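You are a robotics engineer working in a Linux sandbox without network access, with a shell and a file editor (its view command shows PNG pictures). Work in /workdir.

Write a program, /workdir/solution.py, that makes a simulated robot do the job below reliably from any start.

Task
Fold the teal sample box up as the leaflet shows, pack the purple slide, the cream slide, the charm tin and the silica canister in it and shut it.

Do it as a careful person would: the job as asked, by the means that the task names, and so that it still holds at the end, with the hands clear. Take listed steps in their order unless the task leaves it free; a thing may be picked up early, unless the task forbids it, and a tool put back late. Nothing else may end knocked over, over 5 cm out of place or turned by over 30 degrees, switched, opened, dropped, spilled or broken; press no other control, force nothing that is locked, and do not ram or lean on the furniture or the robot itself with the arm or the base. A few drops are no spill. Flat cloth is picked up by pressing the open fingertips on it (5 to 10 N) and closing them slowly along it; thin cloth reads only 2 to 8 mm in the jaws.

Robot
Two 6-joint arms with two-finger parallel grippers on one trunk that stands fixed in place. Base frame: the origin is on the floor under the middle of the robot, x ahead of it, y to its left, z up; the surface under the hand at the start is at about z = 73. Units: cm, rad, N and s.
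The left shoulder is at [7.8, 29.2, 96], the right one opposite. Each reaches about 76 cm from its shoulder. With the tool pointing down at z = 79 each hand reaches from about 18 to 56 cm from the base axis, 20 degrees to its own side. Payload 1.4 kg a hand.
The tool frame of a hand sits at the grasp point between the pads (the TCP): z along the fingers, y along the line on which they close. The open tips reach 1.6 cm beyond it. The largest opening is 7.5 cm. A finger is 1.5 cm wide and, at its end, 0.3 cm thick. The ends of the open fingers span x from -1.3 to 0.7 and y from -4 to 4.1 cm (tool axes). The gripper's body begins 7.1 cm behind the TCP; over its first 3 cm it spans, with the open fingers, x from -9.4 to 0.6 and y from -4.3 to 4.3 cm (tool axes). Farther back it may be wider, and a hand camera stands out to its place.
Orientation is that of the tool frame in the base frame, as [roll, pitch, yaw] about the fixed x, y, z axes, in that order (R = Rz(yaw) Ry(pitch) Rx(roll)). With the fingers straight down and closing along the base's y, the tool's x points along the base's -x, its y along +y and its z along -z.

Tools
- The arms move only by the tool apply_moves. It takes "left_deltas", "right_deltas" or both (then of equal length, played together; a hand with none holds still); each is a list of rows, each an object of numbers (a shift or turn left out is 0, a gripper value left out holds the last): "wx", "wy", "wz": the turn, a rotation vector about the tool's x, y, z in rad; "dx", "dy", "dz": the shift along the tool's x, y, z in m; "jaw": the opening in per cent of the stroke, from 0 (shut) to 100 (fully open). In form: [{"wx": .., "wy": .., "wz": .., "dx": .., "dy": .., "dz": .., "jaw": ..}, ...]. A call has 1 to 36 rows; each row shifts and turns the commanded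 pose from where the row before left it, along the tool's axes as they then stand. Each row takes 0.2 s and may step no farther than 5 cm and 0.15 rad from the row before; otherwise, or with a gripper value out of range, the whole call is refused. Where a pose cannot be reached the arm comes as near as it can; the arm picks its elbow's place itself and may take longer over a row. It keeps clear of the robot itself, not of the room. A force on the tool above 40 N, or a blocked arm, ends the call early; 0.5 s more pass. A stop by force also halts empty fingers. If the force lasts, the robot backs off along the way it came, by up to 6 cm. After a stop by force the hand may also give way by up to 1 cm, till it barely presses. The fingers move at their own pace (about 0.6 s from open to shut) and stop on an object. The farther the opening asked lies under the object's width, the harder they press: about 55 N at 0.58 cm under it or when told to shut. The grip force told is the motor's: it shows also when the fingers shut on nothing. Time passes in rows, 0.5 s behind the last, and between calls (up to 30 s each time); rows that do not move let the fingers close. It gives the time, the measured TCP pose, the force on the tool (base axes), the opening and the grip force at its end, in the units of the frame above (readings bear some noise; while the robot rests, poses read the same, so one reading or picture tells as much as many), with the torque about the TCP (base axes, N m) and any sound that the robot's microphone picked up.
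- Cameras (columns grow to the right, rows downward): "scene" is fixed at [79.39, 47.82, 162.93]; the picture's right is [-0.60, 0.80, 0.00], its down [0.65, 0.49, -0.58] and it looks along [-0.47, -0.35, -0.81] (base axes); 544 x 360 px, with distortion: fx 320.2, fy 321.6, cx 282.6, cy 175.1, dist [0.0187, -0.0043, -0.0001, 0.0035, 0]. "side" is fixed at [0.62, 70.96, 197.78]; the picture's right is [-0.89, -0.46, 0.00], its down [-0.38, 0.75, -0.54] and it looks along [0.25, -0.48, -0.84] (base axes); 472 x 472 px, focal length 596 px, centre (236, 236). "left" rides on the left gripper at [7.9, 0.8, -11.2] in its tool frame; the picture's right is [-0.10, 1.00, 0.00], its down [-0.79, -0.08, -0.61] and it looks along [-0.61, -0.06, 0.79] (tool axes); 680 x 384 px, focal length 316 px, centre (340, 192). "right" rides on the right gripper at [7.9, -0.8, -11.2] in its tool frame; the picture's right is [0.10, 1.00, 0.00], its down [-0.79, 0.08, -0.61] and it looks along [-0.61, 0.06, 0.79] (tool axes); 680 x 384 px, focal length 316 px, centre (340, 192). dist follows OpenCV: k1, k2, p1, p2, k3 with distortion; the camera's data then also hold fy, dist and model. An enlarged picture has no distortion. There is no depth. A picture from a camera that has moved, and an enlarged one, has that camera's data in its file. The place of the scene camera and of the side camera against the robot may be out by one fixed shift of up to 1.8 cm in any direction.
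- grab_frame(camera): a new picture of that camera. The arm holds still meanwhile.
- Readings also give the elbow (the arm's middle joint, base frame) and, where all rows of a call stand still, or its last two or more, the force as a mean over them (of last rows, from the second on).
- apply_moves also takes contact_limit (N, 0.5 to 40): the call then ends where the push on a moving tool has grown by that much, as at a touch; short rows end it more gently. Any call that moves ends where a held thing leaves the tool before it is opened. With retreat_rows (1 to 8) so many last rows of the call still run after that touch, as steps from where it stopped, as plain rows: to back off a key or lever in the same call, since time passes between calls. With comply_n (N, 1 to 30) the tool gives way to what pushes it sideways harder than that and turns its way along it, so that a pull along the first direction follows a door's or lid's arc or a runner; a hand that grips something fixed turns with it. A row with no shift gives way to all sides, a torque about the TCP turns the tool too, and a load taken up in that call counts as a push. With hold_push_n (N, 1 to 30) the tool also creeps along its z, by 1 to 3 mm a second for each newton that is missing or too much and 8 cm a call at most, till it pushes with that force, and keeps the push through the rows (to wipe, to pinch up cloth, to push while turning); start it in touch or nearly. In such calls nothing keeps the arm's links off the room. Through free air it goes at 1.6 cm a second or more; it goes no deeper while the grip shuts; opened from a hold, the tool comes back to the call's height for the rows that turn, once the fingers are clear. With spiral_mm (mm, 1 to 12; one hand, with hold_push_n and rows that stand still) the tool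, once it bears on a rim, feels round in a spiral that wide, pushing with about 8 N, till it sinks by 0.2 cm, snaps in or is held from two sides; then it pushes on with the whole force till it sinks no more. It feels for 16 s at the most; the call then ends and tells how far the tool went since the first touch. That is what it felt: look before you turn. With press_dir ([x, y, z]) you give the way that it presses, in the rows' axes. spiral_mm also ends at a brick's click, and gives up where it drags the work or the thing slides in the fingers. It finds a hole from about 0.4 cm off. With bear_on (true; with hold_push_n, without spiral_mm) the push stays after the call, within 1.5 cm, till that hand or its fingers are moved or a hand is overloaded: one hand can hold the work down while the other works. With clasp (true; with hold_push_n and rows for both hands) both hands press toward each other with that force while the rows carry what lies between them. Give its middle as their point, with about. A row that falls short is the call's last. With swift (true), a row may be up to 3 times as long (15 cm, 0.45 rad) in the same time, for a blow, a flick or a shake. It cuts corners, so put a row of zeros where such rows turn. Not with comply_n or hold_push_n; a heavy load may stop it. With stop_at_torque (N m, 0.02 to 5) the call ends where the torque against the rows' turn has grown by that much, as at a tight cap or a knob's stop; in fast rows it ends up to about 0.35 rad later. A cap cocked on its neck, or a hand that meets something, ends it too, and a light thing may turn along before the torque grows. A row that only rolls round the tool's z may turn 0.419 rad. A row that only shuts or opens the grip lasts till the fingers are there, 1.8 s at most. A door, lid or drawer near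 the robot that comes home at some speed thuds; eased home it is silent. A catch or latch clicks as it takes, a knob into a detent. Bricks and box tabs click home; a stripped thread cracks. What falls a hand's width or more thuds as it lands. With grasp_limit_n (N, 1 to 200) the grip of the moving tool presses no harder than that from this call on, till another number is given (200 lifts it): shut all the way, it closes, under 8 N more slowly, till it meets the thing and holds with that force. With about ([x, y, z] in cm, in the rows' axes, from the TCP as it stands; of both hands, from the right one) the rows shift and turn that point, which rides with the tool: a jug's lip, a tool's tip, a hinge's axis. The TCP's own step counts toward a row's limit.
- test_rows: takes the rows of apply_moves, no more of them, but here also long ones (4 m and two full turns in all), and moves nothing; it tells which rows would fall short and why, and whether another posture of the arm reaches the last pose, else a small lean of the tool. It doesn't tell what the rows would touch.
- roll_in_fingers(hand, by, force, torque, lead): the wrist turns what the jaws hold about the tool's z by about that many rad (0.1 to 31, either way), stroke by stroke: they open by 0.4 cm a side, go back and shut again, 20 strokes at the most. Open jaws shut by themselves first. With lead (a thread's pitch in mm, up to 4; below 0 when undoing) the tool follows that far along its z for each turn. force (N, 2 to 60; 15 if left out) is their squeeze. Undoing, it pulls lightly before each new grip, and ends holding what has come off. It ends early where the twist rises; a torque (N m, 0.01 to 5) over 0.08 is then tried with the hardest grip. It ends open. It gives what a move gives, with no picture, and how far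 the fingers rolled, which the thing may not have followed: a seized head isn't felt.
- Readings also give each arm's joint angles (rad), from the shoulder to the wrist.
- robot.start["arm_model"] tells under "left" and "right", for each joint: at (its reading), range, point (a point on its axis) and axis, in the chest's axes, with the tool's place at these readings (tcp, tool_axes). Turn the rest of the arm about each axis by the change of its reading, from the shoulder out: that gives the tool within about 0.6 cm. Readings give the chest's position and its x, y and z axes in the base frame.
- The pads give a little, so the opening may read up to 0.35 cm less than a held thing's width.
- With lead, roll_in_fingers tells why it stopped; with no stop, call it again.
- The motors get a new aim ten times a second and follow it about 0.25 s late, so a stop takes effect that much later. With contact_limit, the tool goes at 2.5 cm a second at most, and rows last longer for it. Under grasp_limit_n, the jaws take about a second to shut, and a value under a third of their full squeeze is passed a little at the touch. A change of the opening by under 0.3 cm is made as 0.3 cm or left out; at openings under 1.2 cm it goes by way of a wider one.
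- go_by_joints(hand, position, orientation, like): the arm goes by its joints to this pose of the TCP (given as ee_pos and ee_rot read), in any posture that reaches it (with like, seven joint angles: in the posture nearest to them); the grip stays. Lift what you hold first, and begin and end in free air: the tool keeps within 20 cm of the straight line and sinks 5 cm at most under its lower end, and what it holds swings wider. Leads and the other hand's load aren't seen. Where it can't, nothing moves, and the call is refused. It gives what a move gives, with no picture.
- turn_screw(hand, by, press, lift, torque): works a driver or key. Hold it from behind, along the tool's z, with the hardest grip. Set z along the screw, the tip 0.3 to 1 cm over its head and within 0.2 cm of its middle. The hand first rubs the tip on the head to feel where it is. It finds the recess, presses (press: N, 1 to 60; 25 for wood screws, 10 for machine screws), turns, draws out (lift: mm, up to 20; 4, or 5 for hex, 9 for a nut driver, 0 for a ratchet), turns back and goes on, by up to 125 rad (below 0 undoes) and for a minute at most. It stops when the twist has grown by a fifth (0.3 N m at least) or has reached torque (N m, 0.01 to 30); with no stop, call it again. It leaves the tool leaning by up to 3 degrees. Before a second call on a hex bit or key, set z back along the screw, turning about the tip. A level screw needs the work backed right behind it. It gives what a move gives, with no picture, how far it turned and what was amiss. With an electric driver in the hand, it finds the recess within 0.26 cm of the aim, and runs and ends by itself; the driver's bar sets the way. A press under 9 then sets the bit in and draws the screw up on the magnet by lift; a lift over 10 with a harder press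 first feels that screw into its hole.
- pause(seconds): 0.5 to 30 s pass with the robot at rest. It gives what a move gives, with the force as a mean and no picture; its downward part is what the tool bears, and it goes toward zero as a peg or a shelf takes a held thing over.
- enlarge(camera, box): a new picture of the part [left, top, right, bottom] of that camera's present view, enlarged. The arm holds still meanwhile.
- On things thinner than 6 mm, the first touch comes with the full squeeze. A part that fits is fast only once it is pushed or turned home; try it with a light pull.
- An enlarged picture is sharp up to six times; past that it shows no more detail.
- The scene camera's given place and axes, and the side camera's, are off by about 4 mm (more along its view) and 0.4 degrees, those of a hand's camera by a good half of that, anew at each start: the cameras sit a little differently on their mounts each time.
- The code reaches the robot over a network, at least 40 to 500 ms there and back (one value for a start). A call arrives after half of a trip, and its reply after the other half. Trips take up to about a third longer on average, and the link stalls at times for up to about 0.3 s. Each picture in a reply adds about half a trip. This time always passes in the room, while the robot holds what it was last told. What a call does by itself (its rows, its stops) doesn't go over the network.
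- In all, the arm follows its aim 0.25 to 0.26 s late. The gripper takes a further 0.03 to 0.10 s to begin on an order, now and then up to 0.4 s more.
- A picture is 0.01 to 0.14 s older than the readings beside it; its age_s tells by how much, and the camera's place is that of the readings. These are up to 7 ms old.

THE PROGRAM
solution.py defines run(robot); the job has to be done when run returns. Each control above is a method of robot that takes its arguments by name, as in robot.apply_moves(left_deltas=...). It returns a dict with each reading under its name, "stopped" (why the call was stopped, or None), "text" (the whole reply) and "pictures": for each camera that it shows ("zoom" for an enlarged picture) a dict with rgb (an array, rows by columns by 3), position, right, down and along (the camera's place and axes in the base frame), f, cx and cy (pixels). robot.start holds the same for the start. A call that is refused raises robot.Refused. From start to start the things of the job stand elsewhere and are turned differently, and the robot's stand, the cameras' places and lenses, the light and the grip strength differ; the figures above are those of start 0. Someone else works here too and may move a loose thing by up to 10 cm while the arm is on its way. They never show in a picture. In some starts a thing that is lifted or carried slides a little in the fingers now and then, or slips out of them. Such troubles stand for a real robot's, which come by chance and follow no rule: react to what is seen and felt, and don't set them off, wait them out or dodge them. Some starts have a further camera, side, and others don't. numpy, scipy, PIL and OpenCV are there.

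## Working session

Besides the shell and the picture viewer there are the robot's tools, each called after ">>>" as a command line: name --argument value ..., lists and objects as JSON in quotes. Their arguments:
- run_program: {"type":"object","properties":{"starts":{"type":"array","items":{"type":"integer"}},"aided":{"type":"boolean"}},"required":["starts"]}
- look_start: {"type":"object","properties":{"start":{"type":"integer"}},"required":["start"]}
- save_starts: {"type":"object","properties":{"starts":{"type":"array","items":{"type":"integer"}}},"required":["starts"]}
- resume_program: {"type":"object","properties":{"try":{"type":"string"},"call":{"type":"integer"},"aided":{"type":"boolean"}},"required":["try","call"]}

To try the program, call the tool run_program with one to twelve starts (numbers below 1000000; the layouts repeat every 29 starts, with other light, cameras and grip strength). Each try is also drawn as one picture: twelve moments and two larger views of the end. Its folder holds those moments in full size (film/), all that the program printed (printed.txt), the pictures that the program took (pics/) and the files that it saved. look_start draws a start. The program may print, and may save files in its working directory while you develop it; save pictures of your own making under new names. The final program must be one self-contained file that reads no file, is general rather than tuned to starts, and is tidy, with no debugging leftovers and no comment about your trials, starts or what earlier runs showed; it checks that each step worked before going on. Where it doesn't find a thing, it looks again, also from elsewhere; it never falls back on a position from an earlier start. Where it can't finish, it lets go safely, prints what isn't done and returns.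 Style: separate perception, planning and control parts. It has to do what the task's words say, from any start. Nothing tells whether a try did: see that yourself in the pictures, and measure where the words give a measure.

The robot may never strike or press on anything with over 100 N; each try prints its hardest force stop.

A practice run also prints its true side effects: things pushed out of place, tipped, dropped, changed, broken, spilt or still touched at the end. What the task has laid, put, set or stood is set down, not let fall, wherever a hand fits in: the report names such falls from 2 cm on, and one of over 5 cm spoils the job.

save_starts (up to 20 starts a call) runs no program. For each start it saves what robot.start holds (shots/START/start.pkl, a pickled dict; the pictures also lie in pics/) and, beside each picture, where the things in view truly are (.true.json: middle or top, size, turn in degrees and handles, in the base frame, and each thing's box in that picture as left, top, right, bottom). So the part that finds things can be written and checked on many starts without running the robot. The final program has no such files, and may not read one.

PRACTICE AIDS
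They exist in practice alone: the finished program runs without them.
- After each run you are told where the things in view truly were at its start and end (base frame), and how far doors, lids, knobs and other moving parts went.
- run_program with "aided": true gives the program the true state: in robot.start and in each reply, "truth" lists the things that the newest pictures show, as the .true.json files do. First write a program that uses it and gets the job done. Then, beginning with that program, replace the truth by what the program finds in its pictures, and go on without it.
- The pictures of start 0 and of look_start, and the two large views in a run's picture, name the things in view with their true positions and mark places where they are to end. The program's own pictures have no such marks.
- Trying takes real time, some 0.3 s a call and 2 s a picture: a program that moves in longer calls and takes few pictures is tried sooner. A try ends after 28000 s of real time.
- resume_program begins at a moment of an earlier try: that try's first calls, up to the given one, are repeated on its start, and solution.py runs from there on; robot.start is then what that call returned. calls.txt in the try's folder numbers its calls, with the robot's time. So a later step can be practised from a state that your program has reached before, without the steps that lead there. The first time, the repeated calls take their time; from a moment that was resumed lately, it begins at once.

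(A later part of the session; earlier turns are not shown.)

```bash
cd /workdir && sed -n 380,740p src/c_planning.py
```

```text
        def on_side(angle, **more):
            return touching(box.folded({side: angle, name: rest}), side, R, (sx * 14.8, sy * 4.5), 80, **more)

        rest = rest_angle(end)
        ready = on_ear(first - 20, first, off=1.5)
        aims = [raised(ready, 6), ready]
        aims += [on_ear(angle, first, pace=0.7, feel=angle > 60) for angle in np.linspace(first, end, 9)]
        aims += [on_ear(end, first, feel=True, wait=2)]
        aims += [on_ear(angle, rest) for angle in np.linspace(end, rest - 25, 5)[1:]]
        ready = on_side(66, off=0.7)
        aims += [raised(aims[-1], 4.5), raised(ready, 3.2), ready, on_side(100, pace=0.7, wait=1), on_side(72, off=0.5, pace=0.5)]
        aims += [raised(aims[-1], 4)]
        contact = moved(inverse(aims[3].box.frames[name]) @ aims[3].pose, aims[3].at)
        tipping = (abs(contact[0]) - HALF_LENGTH) / (abs(contact[1]) - 7.33)
        yield Stroke(hand, aims, (side, *children(side)), merit=-2 * max(0, tipping - 0.4) - abs(facing - 75) / 200 - abs(overhang + 5) / 150)


def righting_strokes(box, side):
    """Stands a side wall up that leans outward."""
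    point, axis, out, up = box.fold_axes(side)
    for hand, along, tilt, lean, flip in itertools.product(HANDS, (-3, 0, 3), (20, 10, 0), (-25, 0, 25), (1, -1)):
        R = rotation(axis, -tilt) @ leaning(up, out, axis, lean, flip)

        def aim(angle, **more):
            return touching(box.folded({side: angle}), side, R, (np.sign(PANELS[side].hinge[0]) * 14.8, along), 80, **more)

        ready = aim(box.angles[side] - 5, off=1)
        aims = [raised(ready, 4), ready, aim(90, pace=0.7), aim(101, pace=0.7, wait=1), aim(75, off=0.5, pace=0.5)]
        yield Stroke(hand, aims + [raised(aims[-1], 4)], (side, *children(side)),
                     merit=tilt / 100 - abs(lean) / 200)


FRONT = ("front", "top", "inner")


def rolling_strokes(box, places):
    """Raises the front wall, rolls the inner wall over the ears and pinches both till the tabs are home."""
    point, axis, out, up = box.fold_axes("front")
    first = np.array([box.angles[name] for name in FRONT])
    free_edge, inset = -14.225 - panel_width("inner"), 1.5
    for hand, along, lean, flip in itertools.product(HANDS, places, (-15, 0, 15), (1, -1)):
        upright = leaning(up, out, axis, lean, flip)
        leading = -np.sign(upright[:, 1] @ out)

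        def aim(angles, tilt, push=0.0, pull=0.0, opening=None, aside=np.zeros(3), **more):
            """The leading finger meets the inner wall near its free edge; the other backs the front wall."""
            shape = box.folded(dict(zip(FRONT, angles)))
            R, slope = rotation(axis, -tilt) @ upright, sum(angles)
            target = shape.point(-along, free_edge + inset, 0, "inner")
            if slope < 108 - tilt:
                edge = shape.point(-along, free_edge + 0.2, 0, "inner")
                down = -up * cos(tilt - 18) - out * sin(tilt - 18)
                target = edge + down * min(inset, (edge[2] - TABLE - 0.3) / cos(tilt - 18))
            if opening is None:
                opening = (shape.point(0, -13, 0, "front") - target) @ out / cos(tilt)
            at = np.array([lowest_corner(R), leading * (opening / 2 + 0.3 * (slope < 180 - tilt)), FINGER_TIP])
            force = push * shape.direction(EZ, "inner") * (1 if slope < 185 else EZ) - pull * out
            return Aim(tool_pose(target + aside, R, at), opening, shape, force, at, **more)

        ready = aim(first, 42, opening=0, aside=2 * out)
        aims = [raised(ready, 4), ready]
        aims += [aim((front, first[1] + 6 * share, first[2] + 6 * share), 42, 1.2 * share, opening=0)
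                 for front, share in zip(np.linspace(first[0], 93, 5), np.linspace(0, 1, 5))]
        aims += [aim((93, 22, 12), 35, 2.5, 0.5, 0), aim((93, 38, 13), 28, 2.5, 0.5, 2),
                 aim((93, 54, 13), 20, 2.6, 0.7, 5), aim((93, 70, 13), 14, 2.8, 1, 6.2)]
        aims += [aim((91, 80, inner), tilt, 5, 1.5, pace=0.6, feel=True) for inner, tilt in ((18, 10), (30, 6), (45, 3))]
        shut = box.folded(dict.fromkeys(FRONT, 90))

        def astride(height, opening, press=0, **more):
            at = np.array([lowest_corner(upright), -leading * opening / 2, FINGER_TIP])
            target = box.point(-along, -HALF_WIDTH - CARD / 2, CARD + height)
            return Aim(tool_pose(target, upright, at), opening, shut, -press * up, at * (1, 0, 1), **more)

        aims += [astride(1.5, 3.9, 7, pace=0.6), astride(0, 3.6, 9, pace=0.6, wait=1), astride(0.3, 3.6, wait=1),
                 replace(astride(0.3, 0.9, wait=8, grip=25), opening=0), astride(0.3, 1.0, wait=1)]
        aims += [replace(aims[-1], opening=3.5, wait=3)]
        aims += [raised(aims[-1], 7)]
        yield Stroke(hand, aims, (*FRONT, "base"), merit=-abs(lean) / 100 - abs(along) / 30)


def seating_strokes(box, along):
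    """Pinches the rolled front wall and wipes it down till its tabs click into the floor."""
    point, axis, out, up = box.fold_axes("front")
    for hand, lean, flip in itertools.product(HANDS, (-15, 0, 15), (1, -1)):
        R = leaning(up, out, axis, lean, flip)

        def aim(height, opening, press=0, **more):
            return Aim(tool_pose(box.point(along, -7.3, height), R, TIP), opening, box, -press * EZ, TIP, **more)

        aims = [aim(11, 3.2), aim(2.5, 3.2, wait=1), aim(2.5, 0, wait=8, grip=18)]
        aims += [aim(2.3, 0, press, wait=2, grip=18, pace=0.6) for press in (8, 16, 20, 24, 28)]
        aims += [aim(2, 0, wait=2, grip=18), aim(2, 2.8, wait=3), aim(11, 2.8)]
        yield Stroke(hand, aims, (*FRONT, "base"), merit=-abs(lean) / 40)


def pressing_strokes(box, y, first, press, touches):
    """Presses what stands `first` high at this y down to the rim."""
    for hand, bearing, lean, flip in itertools.product(HANDS, (90, 270), (0, 15), (1, -1)):
        across = box.direction(toward(bearing))
        R, tip = tool_axes(across * sin(lean) - EZ * cos(lean), flip * across), TIP - 0.45 * EX

        def aim(height, press=0, **more):
            return Aim(tool_pose(box.point(0, y, height), R, tip), 2, box, -press * EZ, tip, **more)

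        aims = [aim(first + 5), aim(first + 0.8), aim(RIM + 0.1, press / 3, pace=0.5, wait=1),
                aim(RIM, press, pace=0.5, wait=3), aim(RIM + 0.4, pace=0.5, wait=1), aim(first + 2, pace=0.5), aim(first + 5)]
        yield Stroke(hand, aims, touches, merit=-lean / 60)


def holding_strokes(box, hand, spots, press=20):
    """Pins the box down with both fingertips."""
    for (x, y), bearing, lean, flip in itertools.product(spots, range(0, 360, 30), (15, 30), (1, -1)):
        R = tool_axes(-EZ * cos(lean) - toward(bearing) * sin(lean), flip * toward(bearing))
        tip = np.array([lowest_corner(R), 0, FINGER_TIP])

        def aim(height, press=0, **more):
            return Aim(tool_pose(box.point(x, y, CARD + height), R, tip), 6, box, -press * EZ, tip, **more)

        yield Stroke(hand, [aim(8), aim(0.8, pace=2), aim(0, press / 3, pace=0.6), aim(0, press, wait=1)],
                     ("base", "front", "back", "lid"))


def dragging_strokes(box, hand, spots, goal):
    """One hand's part in sliding the box to a goal: a fingertip presses on it and pulls along."""
    course = [box.at(place) for place in places_between(place_of(box.place), goal)]
    for (x, y), bearing, lean, flip in itertools.product(spots, range(0, 360, 30), (10, 25), (1, -1)):
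        R = tool_axes(-EZ * cos(lean) - toward(bearing) * sin(lean), flip * toward(bearing))
        tip, track = np.array([lowest_corner(R), 0, FINGER_TIP]), [shape.point(x, y, CARD) for shape in course]
        way = track[-1] - track[0]
        pull = 0.4 * way / max(np.linalg.norm(way), 2)

        def aim(i, height=0.0, push=np.zeros(3), **more):
            return Aim(tool_pose(track[i] + height * EZ, R, tip), 0, course[i], push, tip, **more)

        aims = [aim(0, 7), aim(0, 0.8, pace=2), aim(0, 0, -10 * EZ, pace=0.7, wait=1)]
        aims += [aim(i, 0, 10 * (pull - EZ)) for i in range(1, len(course))]
        aims += [aim(-1, 0, 6 * (pull - EZ), wait=2), aim(-1, 0, -2 * EZ, wait=2), aim(-1, 1.5, pace=0.6), aim(-1, 7, pace=2)]
        yield Stroke(hand, aims, ("base", *FRONT, "back", "lid"), merit=-abs(x) / 30)


def places_between(start, goal):
    return np.linspace(start, [*goal[:2], start[2] + wrapped(goal[2] - start[2])], 5)


LID = ("back", "lid", "flap", "wing+", "wing-")


def on_lid(box, R, along, back, lid, **more):
    """The aim at which the shut fingers hold the lid at these angles.

    A lid that is bent already is met at its hinge till the back wall stands, or its wings would land on the ears.
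    """
    spot = along, 15 if lid > 25 and back < 90 else np.interp(back + lid, (30, 80, 140), (25.2, 23, 19.5))
    return touching(box.folded({"back": back, "lid": lid}), "lid", R, spot, -20, **more)


def lid_pushes(box, R, along, *ends):
    """Aims that get behind the lid and push it upright and on to these angles; R has the fingers upright."""
    def aim(back, lid, **more):
        tilt = np.interp(back + lid, (20, 120), (52, 44))
        return on_lid(box, rotation(box.crease("back")[1], -tilt) @ R, along, back, lid, **more)

    first = box.angles["back"], box.angles["lid"]
    ready = aim(*first, off=2.5, pace=2)
    ready = replace(ready, push=np.zeros(3))
    behind = replace(ready, pose=shifted(ready.pose, 5 * box.direction(EY)))
    course = [*np.linspace(first, (89.5, max(first[1], 14)), 6), *((90, max(first[1], lid)) for lid in ends)]
    return [raised(behind, 11), behind, ready] + [aim(*angles, pace=1.3) for angles in course]


def raising_strokes(box):
    """Hoists the lid by its flap till the fingers can get behind it, then pushes the back wall upright."""
    point, axis, out, up = box.fold_axes("back")
    first = np.array([box.angles[name] for name in ("back", "lid", "flap")])
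    for hand, along, lean, flip in itertools.product(HANDS, (-4, 0, 4), (-30, -15, 0, 15, 30), (1, -1)):
        upright = leaning(up, out, axis, lean, flip)

        def on_flap(angles, opening, lift=0.0, back=0.0, **more):
            shape = box.folded(dict(zip(("back", "lid", "flap"), angles)))
            R = rotation(axis, min(sum(angles), 90) - 90) @ upright
            return Aim(tool_pose(shape.point(along, 30.3 + back, CARD / 2, "flap"), R, TIP), opening, shape,
                       lift * shape.direction(EZ, "lid"), **more)

        taken, top, rest = first + (0, 0, 12), np.array([60, 4, 32]), np.array([25, 2, first[2]])
        aims = [on_flap(taken, 3.2, back=8), on_flap(taken, 3.2, back=3, pace=2), on_flap(taken, 3.2),
                on_flap(taken, 0, wait=6, grip=10)]
        aims += [on_flap(angles, 0, 1, grip=10, pace=1.5) for angles in np.linspace(taken, top, 7)[1:]]
        aims += [on_flap(angles, 0, grip=10, pace=1.5) for angles in np.linspace(top, rest, 4)[1:]]
        aims += [on_flap(rest, 3.2, wait=3), on_flap(rest, 3.2, back=4.5, pace=2)]
        pushes = lid_pushes(aims[-1].box, upright, along, 18)
        aims += pushes + [replace(aim, push=aim.push / 2, pace=2) for aim in pushes[-3:2:-1]]
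        aims += [replace(aims[-1], pose=shifted(aims[-1].pose, 4 * out), push=np.zeros(3))]
        yield Stroke(hand, aims + [raised(aims[-1], 8)], LID, merit=-abs(lean) / 100 - abs(along) / 30)


def shutting_strokes(box):
    """Pushes back wall and lid over from behind till the lid begins to come down."""
    point, axis, out, up = box.fold_axes("back")
    for hand, along, lean, flip in itertools.product(HANDS, (-4, 0, 4), (-30, -15, 0, 15, 30), (1, -1)):
        aims = lid_pushes(box, leaning(up, out, axis, lean, flip), along, 32, 45, 57)
        yield Stroke(hand, aims, LID, merit=-abs(lean) / 100 - abs(along) / 30)


def before_box(box):
    """Orientations that lean out over the front wall with the camera toward the lid, and their merits."""
    for tilt, bearing in itertools.product((30, 38), (-30, -15, 0, 15, 30)):
        inward = rotation(EZ, bearing) @ box.direction(EY)
        yield tool_axes(inward * sin(tilt) - EZ * cos(tilt), inward), -abs(bearing) / 100 - (tilt - 30) / 50


def rim_holding_strokes(box, hand, press=12):
    """Pins the box down by the outer edge of its front wall, with the end of the shut fingers."""
    for along, (R, merit) in itertools.product((-4, 0, 4), before_box(box)):
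        def aim(height, press=0, out=0, **more):
            at = TIP - 0.4 * EX
            return Aim(tool_pose(box.point(along, -HALF_WIDTH - out, RIM + height), R, at), 0, box, -press * EZ, at, **more)

        yield Stroke(hand, [aim(3, out=5), aim(1.2, pace=2), aim(0, press / 3, pace=0.6), aim(0, press, wait=1)],
                     (*FRONT, "base"), merit - abs(along) / 20)


def tucking_strokes(box, hand):
    """Straddles the lid's front corner: one finger bends the springy flap in, the other brings the lid down."""
    point, axis, out, up = box.fold_axes("front")
    lid, flap = box.angles["lid"], box.angles["flap"]
    for along, lean, flip in itertools.product((-3, 0, 3), (-30, -15, 0, 15, 30), (1, -1)):
        upright = leaning(up, out, axis, lean, flip)

        def aim(lid, angle, press, share=1.0, free=0.0, **more):
            """The front fingertip slides up the flap as the lid sinks, so that it stays above the rim."""
            shape = box.folded({"back": 89, "lid": lid, "flap": angle})
            lever = np.interp(lid, (62, 80, 84), (3.8, 2.1, 1.0))
            opening = max(lever + 2, 5) + free
            outer = shape.point(along, 27.87 + lever, -free, "flap")
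            x, y, z = moved(inverse(shape.frames["lid"]), outer)
            inner = shape.point(along, y - math.sqrt(opening ** 2 - z ** 2), 0, "lid")
            R = rotation(axis, -math.degrees(math.asin((inner - outer) @ up / opening))) @ upright
            at = np.array([lowest_corner(R), np.sign(R[:, 1] @ out) * opening / 2, FINGER_TIP])
            push = share * crease_moment("flap", angle, flap) / 3.8 * shape.direction(EZ, "flap") + press * shape.direction(EZ, "lid")
            return Aim(tool_pose(outer, R, at), opening, shape, push, at, pace=0.6, **more)

        ready, held = aim(lid, flap, 0), (max(lid, 52), flap + 6)
        aims = [raised(ready, 5), raised(ready, 1.2), aim(*held, 0.3, wait=1)]
        aims += [aim(*angles, 0.3) for angles in np.linspace(held, (59, 106), 6)[1:]]
        aims += [aim(64, 105, 1), aim(70, 103, 2), aim(76, 101, 2.5), aim(81, 99, 3, wait=1), aim(82, 96, 3, 0.5),
                 aim(84, 92, 3, 0, wait=2), aim(84, 90, 3, 0, 2, wait=2)]
        yield Stroke(hand, aims + [raised(aims[-1], 1.5, pace=0.5), raised(aims[-1], 7)], (*LID, *FRONT),
                     -abs(lean) / 100 - abs(along) / 20)


def backing_aims(box, pushing, tucking):
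    """For the hand that has pushed the lid: aims to go behind the back wall, and to back it against a tuck."""
    R, along = pushing.pose[:3, :3], moved(inverse(box.place), pushing.pose[:3, 3])[0]

    def behind(force, off=0.0, **more):
        aim = touching(box.folded({"back": 89}), "back", R, (along, HALF_WIDTH + 4.9), 80, off, **more)
        return replace(aim, push=force * box.direction(-EY))

    leaving = replace(on_lid(box, R, along, 90, 54, off=2), push=np.zeros(3))
    forces = [aim.push @ box.direction(EY) for aim in tucking]
    return ([leaving, raised(behind(0, 1.5), 3), behind(0, 1.5), behind(0.5, pace=0.6, wait=1)],
            [behind(max(force, 0), 0.5 * (aim.box.angles["lid"] > 82.5)) for force, aim in zip(forces, tucking)])


# ======================================================================================================
# Planning: where the box and the samples go, and how a sample is carried
# ======================================================================================================

SAMPLE_GRIP = 20


def station(box, table, near_edge=False):
    """Where both hands can work on the box: square to the robot, its lid to one side.

    With `near_edge`, the crease that lies toward the robot has to have the table under it.
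    """
    yaw = 180 * round(place_of(box.place)[2] / 180)
    y = -7 * cos(yaw)
    edge = 41 - table.inset(np.array([41, y, TABLE]))
    behind = table.obstacles[abs(table.obstacles[:, 1] - y) < 25, 0]
    farthest = behind[behind > edge + 30].min(initial=99) - 19.5
    return np.array([max(min(41, farthest), min(edge + 12.5, 99 if near_edge else 42)), y, yaw])


def work_zone(box, stations):
    """Gives how far a sample lies beyond what the blank sweeps on its way, and beyond what the hands need round it."""
    swept = np.vstack([box.at(place).cloud()[::4] for place in places_between(place_of(box.place), stations[0])])
    before = lifted(list(itertools.product((-3, 0, 3), (-22, -25, -28))), 0)
    worked = np.vstack([np.vstack([box.at(place).cloud()[::4], moved(flat_pose(*place), before)]) for place in stations])
    return lambda sample: min(sample.room(swept) - 1.5, sample.room(worked) - 4.5)


def resting_places(belief, sample, table, others, room):
    """Free places on the table at which a sample is easy to take up again, and their merits."""
    spots = table.free[(table.free[:, :2] % 3 == 0).all(1) & (table.free[:, 0] > 26)]
    reach = np.min([np.linalg.norm(spots[:, :2] - arm.foot[:2], axis=1) for arm in belief.arms.values()], 0)
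    travel = np.linalg.norm(spots[:, :2] - sample.place[:2], axis=1)
    places = []
    near = (reach < 58) & (travel > 3.5)
    for spot, merit in zip(spots[near], (-np.maximum(reach - 45, 0) / 12 - travel / 60)[near]):
        for yaw in range(0, 360, 30 if sample.is_slide else 360):
            there = sample.at((*spot[:2], yaw))
            apart = min(there.room(others) - 2.5, table.inset(there.spine()).min() - sample.radius - 2.5)
            if apart > 0:
                places.append((merit + comfort(apart, 3) / 2 + 2 * comfort(room(there), 2), there.place))
    return sorted(places, key=lambda item: -item[0])[:60]


def slot_places(box, sample):
    near = -np.sign(box.direction(EX)[0])
    spot = box.point(near * sample.slot[0], sample.slot[1])
    return [(0.0, np.array([*spot[:2], place_of(box.place)[2] + yaw])) for yaw in ((90, 270) if sample.is_slide else (0,))]


def is_packed(box, sample):
    """Whether a sample lies in the box, clear of where wings and flap come down."""
    x, y, _ = moved(inverse(box.place), sample.spine()).T
    return abs(x).max() + sample.radius < 10.1 and y.min() - sample.radius > -5.8 and y.max() + sample.radius < 7.6


def holds(sample):
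    """Where to take a sample: the lowest point of the fingertips, the line that they close on, and a merit."""
    if sample.is_slide:
        return [((0, -1.2, 0.1), 0, 0), ((0, -4.2, 0.1), 0, -1), ((0, 4.2, 0.1), 0, -1),
                ((1.5, 1.3, 1.8), 90, -2), ((-1.5, 1.3, 1.8), 90, -2)]
    return [((0, 0, height), bearing, -height / 2) for bearing in range(0, 180, 15) for height in (0.1, 1.0)]


def grasping_strokes(box, sample):
    frame = flat_pose(*sample.place)
    tilts = (0, 10, -10, 20, -20, 30, -30, 38, -38, 44, -44, 50, -50)
    for hand, (spot, bearing, merit), tilt, flip in itertools.product(HANDS, holds(sample), tilts, (1, -1)):
        closing = frame[:3, :3] @ toward(bearing)
        R = rotation(closing, tilt) @ tool_axes(-EZ, flip * np.cross(closing, EZ))
        pad, corner = np.array([-0.45, 0, FINGER_TIP - 0.8]), np.array([lowest_corner(R), 0, FINGER_TIP])
        T = tool_pose(moved(frame, spot) + EZ * (R @ (pad - corner))[2], R, pad)
        down = Aim(T, FULL_OPENING - 0.3, box, -2 * EZ * (spot[2] < 0.5), corner, wait=1)
        shut = replace(down, opening=0, grip=SAMPLE_GRIP, wait=8)
        aims = [raised(down, 7), raised(down, 2), down, shut, raised(shut, 1.5, pace=0.5), raised(shut, 5, pace=1.5)]
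        yield Stroke(hand, aims, ("base",), merit - abs(tilt) / 40)


def setting_strokes(box, sample, grasp, places, width):
    """Sets down what a grasp holds, as it stood, and lets go."""
    held = grasp.aims[2]
    for (merit, place), turn in itertools.product(places, range(0, 360, 360 if sample.is_slide else 15)):
        T = flat_pose(*place + (0, 0, turn)) @ inverse(flat_pose(*sample.place)) @ held.pose
        down = Aim(T, 0, box, -1.5 * EZ, held.at, pace=0.4, wait=2, grip=SAMPLE_GRIP)
        free = replace(down, opening=width + 1.1, push=held.push / 2, wait=4)
        aims = [raised(down, 9), raised(down, 1.2, pace=1.2), down, free, raised(free, 3, pace=0.6), raised(free, 9, pace=1.5)]
        yield Stroke(grasp.hand, aims, ("base",), merit)


def best_carriages(belief, box, sample, places, obstacles):
    """Pairs of a grasp and a setting down, best first."""
    pairs = []
    for grasp in ranked(belief, grasping_strokes(box, sample), obstacles, 16):
        settings = setting_strokes(box, sample, grasp, places, 2 * sample.radius - sample.is_slide * 0.8)
        pairs += [(grasp, setting) for setting in ranked(belief, settings, obstacles, 6)[:2]]
    return sorted(pairs, key=lambda pair: -pair[0].merit - pair[1].merit)
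```

```bash
cd /workdir && cat src/d_control.py src/e_worker.py
```

```text
# ======================================================================================================
# Control
# ======================================================================================================

MOST_ROWS = 36


def row_between(A, B):
    step = inverse(A) @ B
    values = (*step[:3, 3] / 100, *turn_vector(step[:3, :3]))
    return dict(zip(("dx", "dy", "dz", "wx", "wy", "wz"), map(float, values)))


def legs(starts, goals, pace):
    """For each hand the poses from its start to its goal, in as many even steps as the slowest needs."""
    gaps = [gap(starts[hand], goals[hand]) for hand in goals]
    count = max(math.ceil(max(distance / pace, angle / min(0.145, 0.04 * pace), 1)) for distance, angle in gaps)
    return [{hand: between(starts[hand], goals[hand], (i + 1) / count) for hand in goals} for i in range(count)]


class Stopped(Exception):
    """A move ended early."""


class Arms:
    """Turns aims into rows, and keeps track of what is commanded and what is read."""

    def __init__(self, robot, belief):
        self.robot, self.belief = robot, belief
        self.grips = dict.fromkeys(HANDS, FULL_GRIP)
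        self.carrying = dict.fromkeys(HANDS, False)
        self.clicks = 0
        self.take(robot.start)
        self.commands = dict(self.poses)
        self.told_openings = dict(self.openings)

    def take(self, reading):
        self.reading = reading
        self.clicks += str(reading.get("heard")).count("click")
        self.poses = {hand: read_pose(reading, hand) for hand in HANDS}
        self.joints = {hand: self.belief.arms[hand].solve(self.poses[hand])[0] for hand in HANDS}
        self.openings = {hand: reading[hand + "_gripper_width"] for hand in HANDS}

    def tool(self, hand):
        """Where the tool truly is."""
        return self.belief.arms[hand].tool(self.belief.actual(hand, self.joints[hand]))

    def view(self, camera):
        picture = self.robot.grab_frame(camera=camera)["pictures"][camera]
        return View(camera, picture, self.joints, self.openings)

    def trailing(self, hand, aim):
        """How far the tool trails an aim along its push, and how far one more newton would bring it."""
        arm, way = self.belief.arms[hand], unit(aim.push)
        joints = self.belief.actual(hand, self.joints[hand])
        levers = arm.torques(joints, aim.at, way)
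        tool = arm.tool(joints - LINK_GIVE * arm.torques(joints, aim.at, aim.push))
        return (moved(aim.pose, aim.at) - moved(tool, aim.at)) @ way, 100 * levers ** 2 @ (MOTOR_GIVE + LINK_GIVE)

    def follow(self, hand, aims):
        """Takes the aims in turn; at those that are felt, the push is fitted to what the card needs."""
        extra, batch = 0.0, []
        for aim in aims:
            if not (aim.feel and np.any(aim.push)):
                batch.append(aim)
            else:
                planned = np.linalg.norm(aim.push)
                aim = replace(aim, push=max(planned + extra, 0.1) * unit(aim.push))
                self.pass_through({hand: batch + [aim]})
                lag, give = self.trailing(hand, aim)
                extra, batch = np.clip(extra + 0.7 * lag / give, -0.8 * planned, 8), []
        if batch:
            self.pass_through({hand: batch})

    def pass_through(self, aims):
        """Takes the hands through equally long lists of aims, in step; the first hand's set pace and grip."""
        goals = {hand: self.belief.arms[hand].tool(commanded_joints(self.belief, hand, aims[hand])[0]) for hand in aims}
        for grip, leading in itertools.groupby(enumerate(next(iter(aims.values()))), lambda item: item[1].grip):
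            path, last = [], self.commands
            for i, aim in leading:
                goal, openings = {hand: goals[hand][i] for hand in aims}, {hand: aims[hand][i].opening for hand in aims}
                path += [(poses, openings) for poses in legs(last, goal, aim.pace) + [goal] * aim.wait]
                last = goal
            self.play(path, grip)

    def play(self, path, grip):
        """Plays a path of (poses, openings). Card that slides out of the fingers does not end it.

        A stop makes both arms go slack, so a hand that holds the box down has to lean on it anew.
        """
        while path:
            wanted = dict(self.commands)
            why = self.send(path[:MOST_ROWS], grip)
            if not why:
                path = path[MOST_ROWS:]
                continue
            row = re.search(r"row (\d+)", why)
            if "left the tool" not in why or not row or any(self.carrying[hand] for hand in path[0][0]):
                raise Stopped(why)
            path = path[min(int(row.group(1)), len(path) - 1):]
            for goals in ({hand: wanted[hand] for hand in HANDS if hand not in path[0][0]}, path[0][0]):
                if goals:
                    self.send([(poses, self.told_openings | path[0][1]) for poses in legs(self.commands, goals, 3)], None)

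    def send(self, path, grip):
        """One call of the robot; returns why it ended early, if it did."""
        arguments = {}
        for hand in path[0][0]:
            rows = arguments[hand + "_deltas"] = []
            for poses, openings in path:
                rows.append(row_between(self.commands[hand], poses[hand]))
                if len(rows) == 1 or openings[hand] != self.told_openings[hand]:
                    rows[-1]["jaw"] = float(np.clip(100 * openings[hand] / FULL_OPENING, 0, 100))
                self.commands[hand], self.told_openings[hand] = poses[hand], openings[hand]
            if grip not in (None, self.grips[hand]):
                arguments["grasp_limit_n"] = self.grips[hand] = grip
        self.take(self.robot.apply_moves(**arguments))
        why = self.reading["stopped"] or ("out of reach" if "out of reach" in self.reading["text"] else None)
        if why:
            self.commands = dict(self.poses)
        return why

    def travel(self, hand, poses, aim):
        """Takes a hand through free air to an aim."""
        aims = [Aim(T, aim.opening, pace=4, grip=aim.grip) for T in poses]
        self.follow(hand, aims[:-1] + [replace(aim, pace=2.5, wait=2)])
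        distance, angle = gap(self.commands[hand], self.poses[hand])
        if distance > 0.6 or angle > 0.025:
            self.commands[hand] = self.poses[hand]
            self.follow(hand, [replace(aim, wait=2)])

    def set_fingers(self, hand, opening):
        if abs(opening - self.told_openings[hand]) > 0.5:
            self.play([({hand: self.commands[hand]}, {hand: opening})] * 4, FULL_GRIP)

    def allows(self, paths):
        """Asks the robot whether the hands can take these poses, one after the other, with the fingers as they are."""
        total = sum(len(path) for path in paths.values())
        rows, done = {}, 0
        for hand, path in paths.items():
            poses = [self.commands[hand], *path]
            moves = [row_between(a, b) for a, b in zip(poses, poses[1:])]
            rows[hand + "_deltas"] = [{"dx": 0.0}] * done + moves + [{"dx": 0.0}] * (total - done - len(moves))
            done += len(moves)
        try:
            return not any("fall short" in key for key in self.robot.test_rows(**rows))
        except self.robot.Refused:
            return False


# ======================================================================================================
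# Control: strokes made with an eye on the box and the samples
# ======================================================================================================

SIDES = dict(zip(HANDS, (1, -1)))
PARKED = {hand: pose((30, 36 * s, 98), tool_axes(-EZ, -EX)) for hand, s in SIDES.items()}
OVERLOOKS = [((30, 14, 102), (0.15, 0, -1), (-1, 0, 0)), ((44, 16, 104), (0.45, -0.35, -1), (0.3, 1, 0)),
             ((36, 8, 90), (0.2, -0.3, -1), (-1, -0.6, 0)), ((46, 26, 104), (0.5, 0.2, -1), (-0.2, -1, 0)),
             ((50, 34, 98), (0.4, 0, -1), (-1, 0, 0)), ((30, 26, 102), (0, 0, -1), (0, -1, 0)),
             ((30, 36, 98), (0, 0, -1), (-1, 0, 0))]
PATCHES = lifted(list(itertools.product((68, 52, 36), (-10, -30, -50, 10, 30, 50))), TABLE)


class Unreachable(Unfinished):
    """No stroke of the kind can be made."""


class Worker:
    def __init__(self, robot):
        self.belief = Belief(robot.start)
        self.arms = Arms(robot, self.belief)
        self.view = self.table = None
        self.samples = {}
        self.other_shapes = []

    @property
    def box(self):
        return self.belief.box

    @property
    def obstacles(self):
        fixed = self.table.obstacles if self.table else np.zeros((0, 3))
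        return np.vstack([fixed, *(thing.cloud() for thing in (*self.samples.values(), *self.other_shapes))])

    # Free air

    def route(self, hand, start, goal):
        idle = Aim(self.arms.tool(other(hand)), self.arms.openings[other(hand)])
        things = np.vstack([self.box.cloud(), self.obstacles, hand_points(idle)])
        return route(self.belief.arms[hand], start, goal, things, 7 if self.arms.carrying[hand] else 3)

    def go(self, hand, aim):
        self.arms.travel(hand, self.route(hand, self.arms.tool(hand), aim.pose), aim)

    def park(self, *hands):
        for hand in hands:
            if gap(self.arms.tool(hand), PARKED[hand])[0] > 3:
                self.go(hand, Aim(PARKED[hand], FULL_OPENING))

    def withdraw(self):
        """Lets go of any card and takes both hands away, the higher one first."""
        for hand in sorted(HANDS, key=lambda hand: -self.arms.tool(hand)[2, 3]):
            tool, opening = self.arms.tool(hand), min(self.arms.openings[hand] + 1.2, FULL_OPENING)
            for aim in (Aim(tool, opening, wait=3), Aim(self.route(hand, tool, PARKED[hand])[0], opening)):
                with contextlib.suppress(Stopped):
                    self.arms.follow(hand, [aim])
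            with contextlib.suppress(Stopped):
                self.park(hand)

    # Choosing strokes

    def path(self, strokes, most, back=True):
        """The poses of one hand's strokes, with the ways to them and back, thinned out."""
        hand = strokes[0].hand
        last, aims = self.arms.tool(hand), []
        for stroke in strokes:
            aims += [Aim(T, 0) for T in self.route(hand, last, stroke.aims[0].pose)[:-1]] + stroke.aims
            last = aims[-1].pose
        aims += [Aim(T, 0) for T in self.route(hand, last, PARKED[hand]) if back]
        poses = self.belief.arms[hand].tool(commanded_joints(self.belief, hand, aims)[0])
        return list(poses[np.unique(np.linspace(0, len(poses) - 1, most).round().astype(int))])

    def first_allowed(self, plans):
        """The first plan, a row of strokes for one hand, that the robot can follow with the other hand parked."""
        for strokes in plans[:12]:
            self.park(other(strokes[0].hand))
            if self.arms.allows({strokes[0].hand: self.path(strokes, 34)}):
                return strokes
        raise Unreachable("a hand cannot get there")

    def choose(self, strokes):
        return self.first_allowed([[stroke] for stroke in ranked(self.belief, strokes, self.obstacles, 12)])[0]

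    def choose_held(self, strokes, holding):
        self.park(*HANDS)
        for stroke, hold in itertools.islice(best_pairs(self.belief, strokes, holding, self.obstacles), 25):
            self.arms.set_fingers(stroke.hand, stroke.widest)
            if self.arms.allows({hold.hand: self.path([hold], 8, False), stroke.hand: self.path([stroke], 28)}):
                return stroke, hold
        raise Unreachable("the two hands cannot get there together")

    # Making strokes

    def begin(self, stroke):
        """Takes a hand to its stroke, looks once more, and returns the aims moved to where the box is."""
        planned = stroke.aims[0].box.place
        self.go(stroke.hand, stroke.aims[0])
        lost = not self.look(stroke.hand) and (mismatch(self.view, self.box) > (0.25, 0.6)).any()
        distance, angle = gap(planned, self.box.place)
        if lost or distance > 3.5 or angle > 0.2:
            raise Stopped("the box has moved")
        return displaced(stroke, self.box.place @ inverse(planned)).aims

    def make(self, strokes):
        stroke = self.choose(strokes)
        self.arms.follow(stroke.hand, self.begin(stroke))

    def make_held(self, strokes, spots, press=20):
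        """Makes a stroke while the other hand pins the box down at one of the spots."""
        spots = [spot for spot in spots if self.table.inset(self.box.point(*spot)) > 2.5]
        stroke, hold = self.choose_held(strokes, lambda hand: holding_strokes(self.box, hand, spots, press))
        pinning = self.begin(hold)
        self.arms.follow(hold.hand, pinning)
        self.arms.follow(stroke.hand, self.begin(stroke))
        self.park(stroke.hand)
        self.arms.follow(hold.hand, pinning[-2::-1])

    # Looking

    def look(self, hand, anywhere=False):
        self.view = self.arms.view(hand)
        return self.belief.update(self.view, anywhere)

    def look_at(self, points, distances, liking, earlier):
        """Looks at some points from a side that is not among the earlier ones, and adds it to these."""
        def merits(lines):
            return liking(lines) - sum(2 * np.exp(8 * (lines @ line - 1)) for line in earlier)

        stroke = self.choose(viewing_strokes(self.belief, self.box, points, self.box.cloud()[::25], distances, merits))
        self.go(stroke.hand, stroke.aims[0])
        fit = self.look(stroke.hand)
        earlier.append(unit(self.view.pose[:3, 3] - points.mean(0)))
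        return fit

    def inspect(self, before, expected, *watched):
        """Finds out where the box lies and how far the creases are folded that a move should have bent.

        It looks from one side after another till the watched creases are made out, as expected or as before.
        """
        expected, watched, earlier = dict(expected), list(watched), []
        self.other_shapes = [self.box.folded({name: before[name] + share * (expected[name] - before[name]) for name in expected})
                             for share in (0, 0.33, 0.67, 1)]
        for guess, doubt in ((expected, 0), (expected, 0.3), (before, 0.3), (before, 0.3)) * 2:
            self.belief.loosen("place", (1, 1, 3))
            for name in expected:
                self.belief.expect({name: guess[name]}, 5 + doubt * abs(expected[name] - before[name]))
            box, name = self.box, watched[0] if watched else "base"
            points, normal = moved(box.frames[name], SURFACES[name][::3]), box.direction(EZ, name) * bool(watched)
            fit = self.look_at(points, (22, 28), lambda lines: lines[:, 2] / 2 - 6 * (abs(lines @ normal) - 0.42) ** 2, earlier)
            for name in [name for name in watched if fit and fit.shows(name)]:
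                watched.remove(name)
                del expected[name]
            if fit and not watched:
                self.other_shapes = []
                return
        raise Unfinished("the box cannot be made out")

    def survey(self):
        """Finds the blank, learns the arms' errors from it, maps the table and finds the samples."""
        views, found = [], False
        for hand in HANDS * 2:
            if found and len(views) >= 2 * len(OVERLOOKS):
                break
            self.park(other(hand))
            for place, fingers, camera in np.array(OVERLOOKS) * (1, SIDES[hand], 1):
                self.go(hand, Aim(pose(place, tool_axes(fingers, camera)), FULL_OPENING))
                found = bool(self.look(hand, not found)) or found
                views.append(self.view)
        if not found:
            raise Unfinished("the box is not to be seen")
        for view in views:
            self.belief.locate(view)
        self.table = Table(views, self.box.cloud())
        for sample in SAMPLES:
            self.samples[sample.name] = self.sighted(views, sample) or self.search(sample, views)
        self.table = Table(views, np.vstack([thing.cloud() for thing in (self.box, *self.samples.values())]))

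    def sighted(self, views, sample):
        others = [known for name, known in self.samples.items() if name != sample.name]
        return best_sighting(views, self.box, sample, lambda seen: (
            self.table.inset(seen.spine()).min() > -5 and all(known.room(seen.spine()) > 0 for known in others)))

    def search(self, sample, views):
        """Looks for a sample where it was last, then further and further from there; adds the views taken."""
        patches, earlier = PATCHES[self.table.inset(PATCHES) > -5], []
        if sample.place is not None:
            last = sample.spine().mean(0)
            patches = [last] * 3 + sorted(patches, key=lambda patch: np.linalg.norm(patch - last))
        for i, patch in enumerate(patches):
            close = sample.place is not None and i < 2
            with contextlib.suppress(Unreachable):
                self.look_at(patch + BALL * (sample.radius + 4 * sample.is_slide if close else 9) * (1, 1, 0.3),
                             (20, 25) if close else (27, 32), lambda lines: 4 * lines[:, 2], earlier if close else [])
                views.append(self.view)
                if seen := self.sighted([self.view], sample):
                    return seen
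        raise Unfinished(f"the {sample.name} is not to be seen")

    def find(self, name):
        self.samples[name] = self.search(self.samples[name], [])
        return self.samples[name]

    # Moving things

    def drag(self, goal):
        """Slides the box to a place with a fingertip of each hand."""
        box, rows = self.box, (-17 if self.box.angles["front"] < 20 else -2, 22)
        ends = []
        for hand, y in zip(HANDS, rows if box.direction(EY)[1] < 0 else rows[::-1]):
            spots = [(x, y) for x in (0, 4, -4, 7, -7)
                     if min(self.table.inset(shape.point(x, y)) for shape in (box, box.at(goal))) > 2]
            ends.append(ranked(self.belief, dragging_strokes(box, hand, spots, goal), self.obstacles, 12))
        self.park(*HANDS)
        for pair in sorted(itertools.product(*ends), key=lambda pair: -pair[0].merit - pair[1].merit
                           - comfort(arm_room(self.belief, *pair), 7))[:12]:
            if self.arms.allows({stroke.hand: self.path([stroke], 18, False) for stroke in pair}):
                return self.arms.pass_through({stroke.hand: self.begin(stroke) for stroke in pair})
        raise Unreachable("the box cannot be slid")

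    def holds_something(self, hand):
        return 1.5 < self.arms.openings[hand] < FULL_OPENING - 0.8

    def carry(self, sample, places, into_box):
        """Takes a sample to one of the places, if it can; where it then is remains to be seen."""
        del self.samples[sample.name]
        try:
            grasp, setting = self.first_allowed(best_carriages(self.belief, self.box, sample, places, self.obstacles))
            self.go(grasp.hand, grasp.aims[0])
            self.look(grasp.hand)
            if unit(self.view.pose[:3, 3] - sample.spine().mean(0))[2] > 0.6:
                seen = self.sighted([self.view], sample)
                if not seen or np.linalg.norm(seen.spine() - sample.spine(), axis=1).max() > 2.5:
                    return
                grasp = displaced(grasp, flat_pose(*seen.place) @ inverse(flat_pose(*sample.place)))
            if self.take_up(grasp) and self.set_down(setting, into_box, grasp):
                sample = sample.at(place_of(setting.aims[2].pose @ inverse(grasp.aims[2].pose) @ flat_pose(*sample.place)))
        finally:
            self.arms.carrying = dict.fromkeys(HANDS, False)
            self.samples[sample.name] = sample

    def take_up(self, grasp):
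        self.arms.follow(grasp.hand, grasp.aims[:4])
        self.arms.carrying[grasp.hand] = self.holds_something(grasp.hand)
        if not self.arms.carrying[grasp.hand]:
            self.arms.follow(grasp.hand, grasp.aims[2::-1])
            return False
        with contextlib.suppress(Stopped):
            self.arms.follow(grasp.hand, grasp.aims[4:])
        return self.holds_something(grasp.hand)

    def set_down(self, setting, into_box, grasp):
        """Returns whether the sample got there. If its way is barred twice, it goes back to where it was taken."""
        hand = setting.hand
        for stroke in (setting, setting, replace(grasp, aims=grasp.aims[::-1])):
            with contextlib.suppress(Stopped):
                if into_box and stroke is setting:
                    aims = self.begin(stroke)
                else:
                    aims = stroke.aims
                    self.go(hand, aims[0])
                if self.holds_something(hand):
                    self.arms.follow(hand, aims)
                    return stroke is setting
            if not self.holds_something(hand) or self.arms.told_openings[hand] > 0:
                break
        raise Stopped("the sample has left the fingers")
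```

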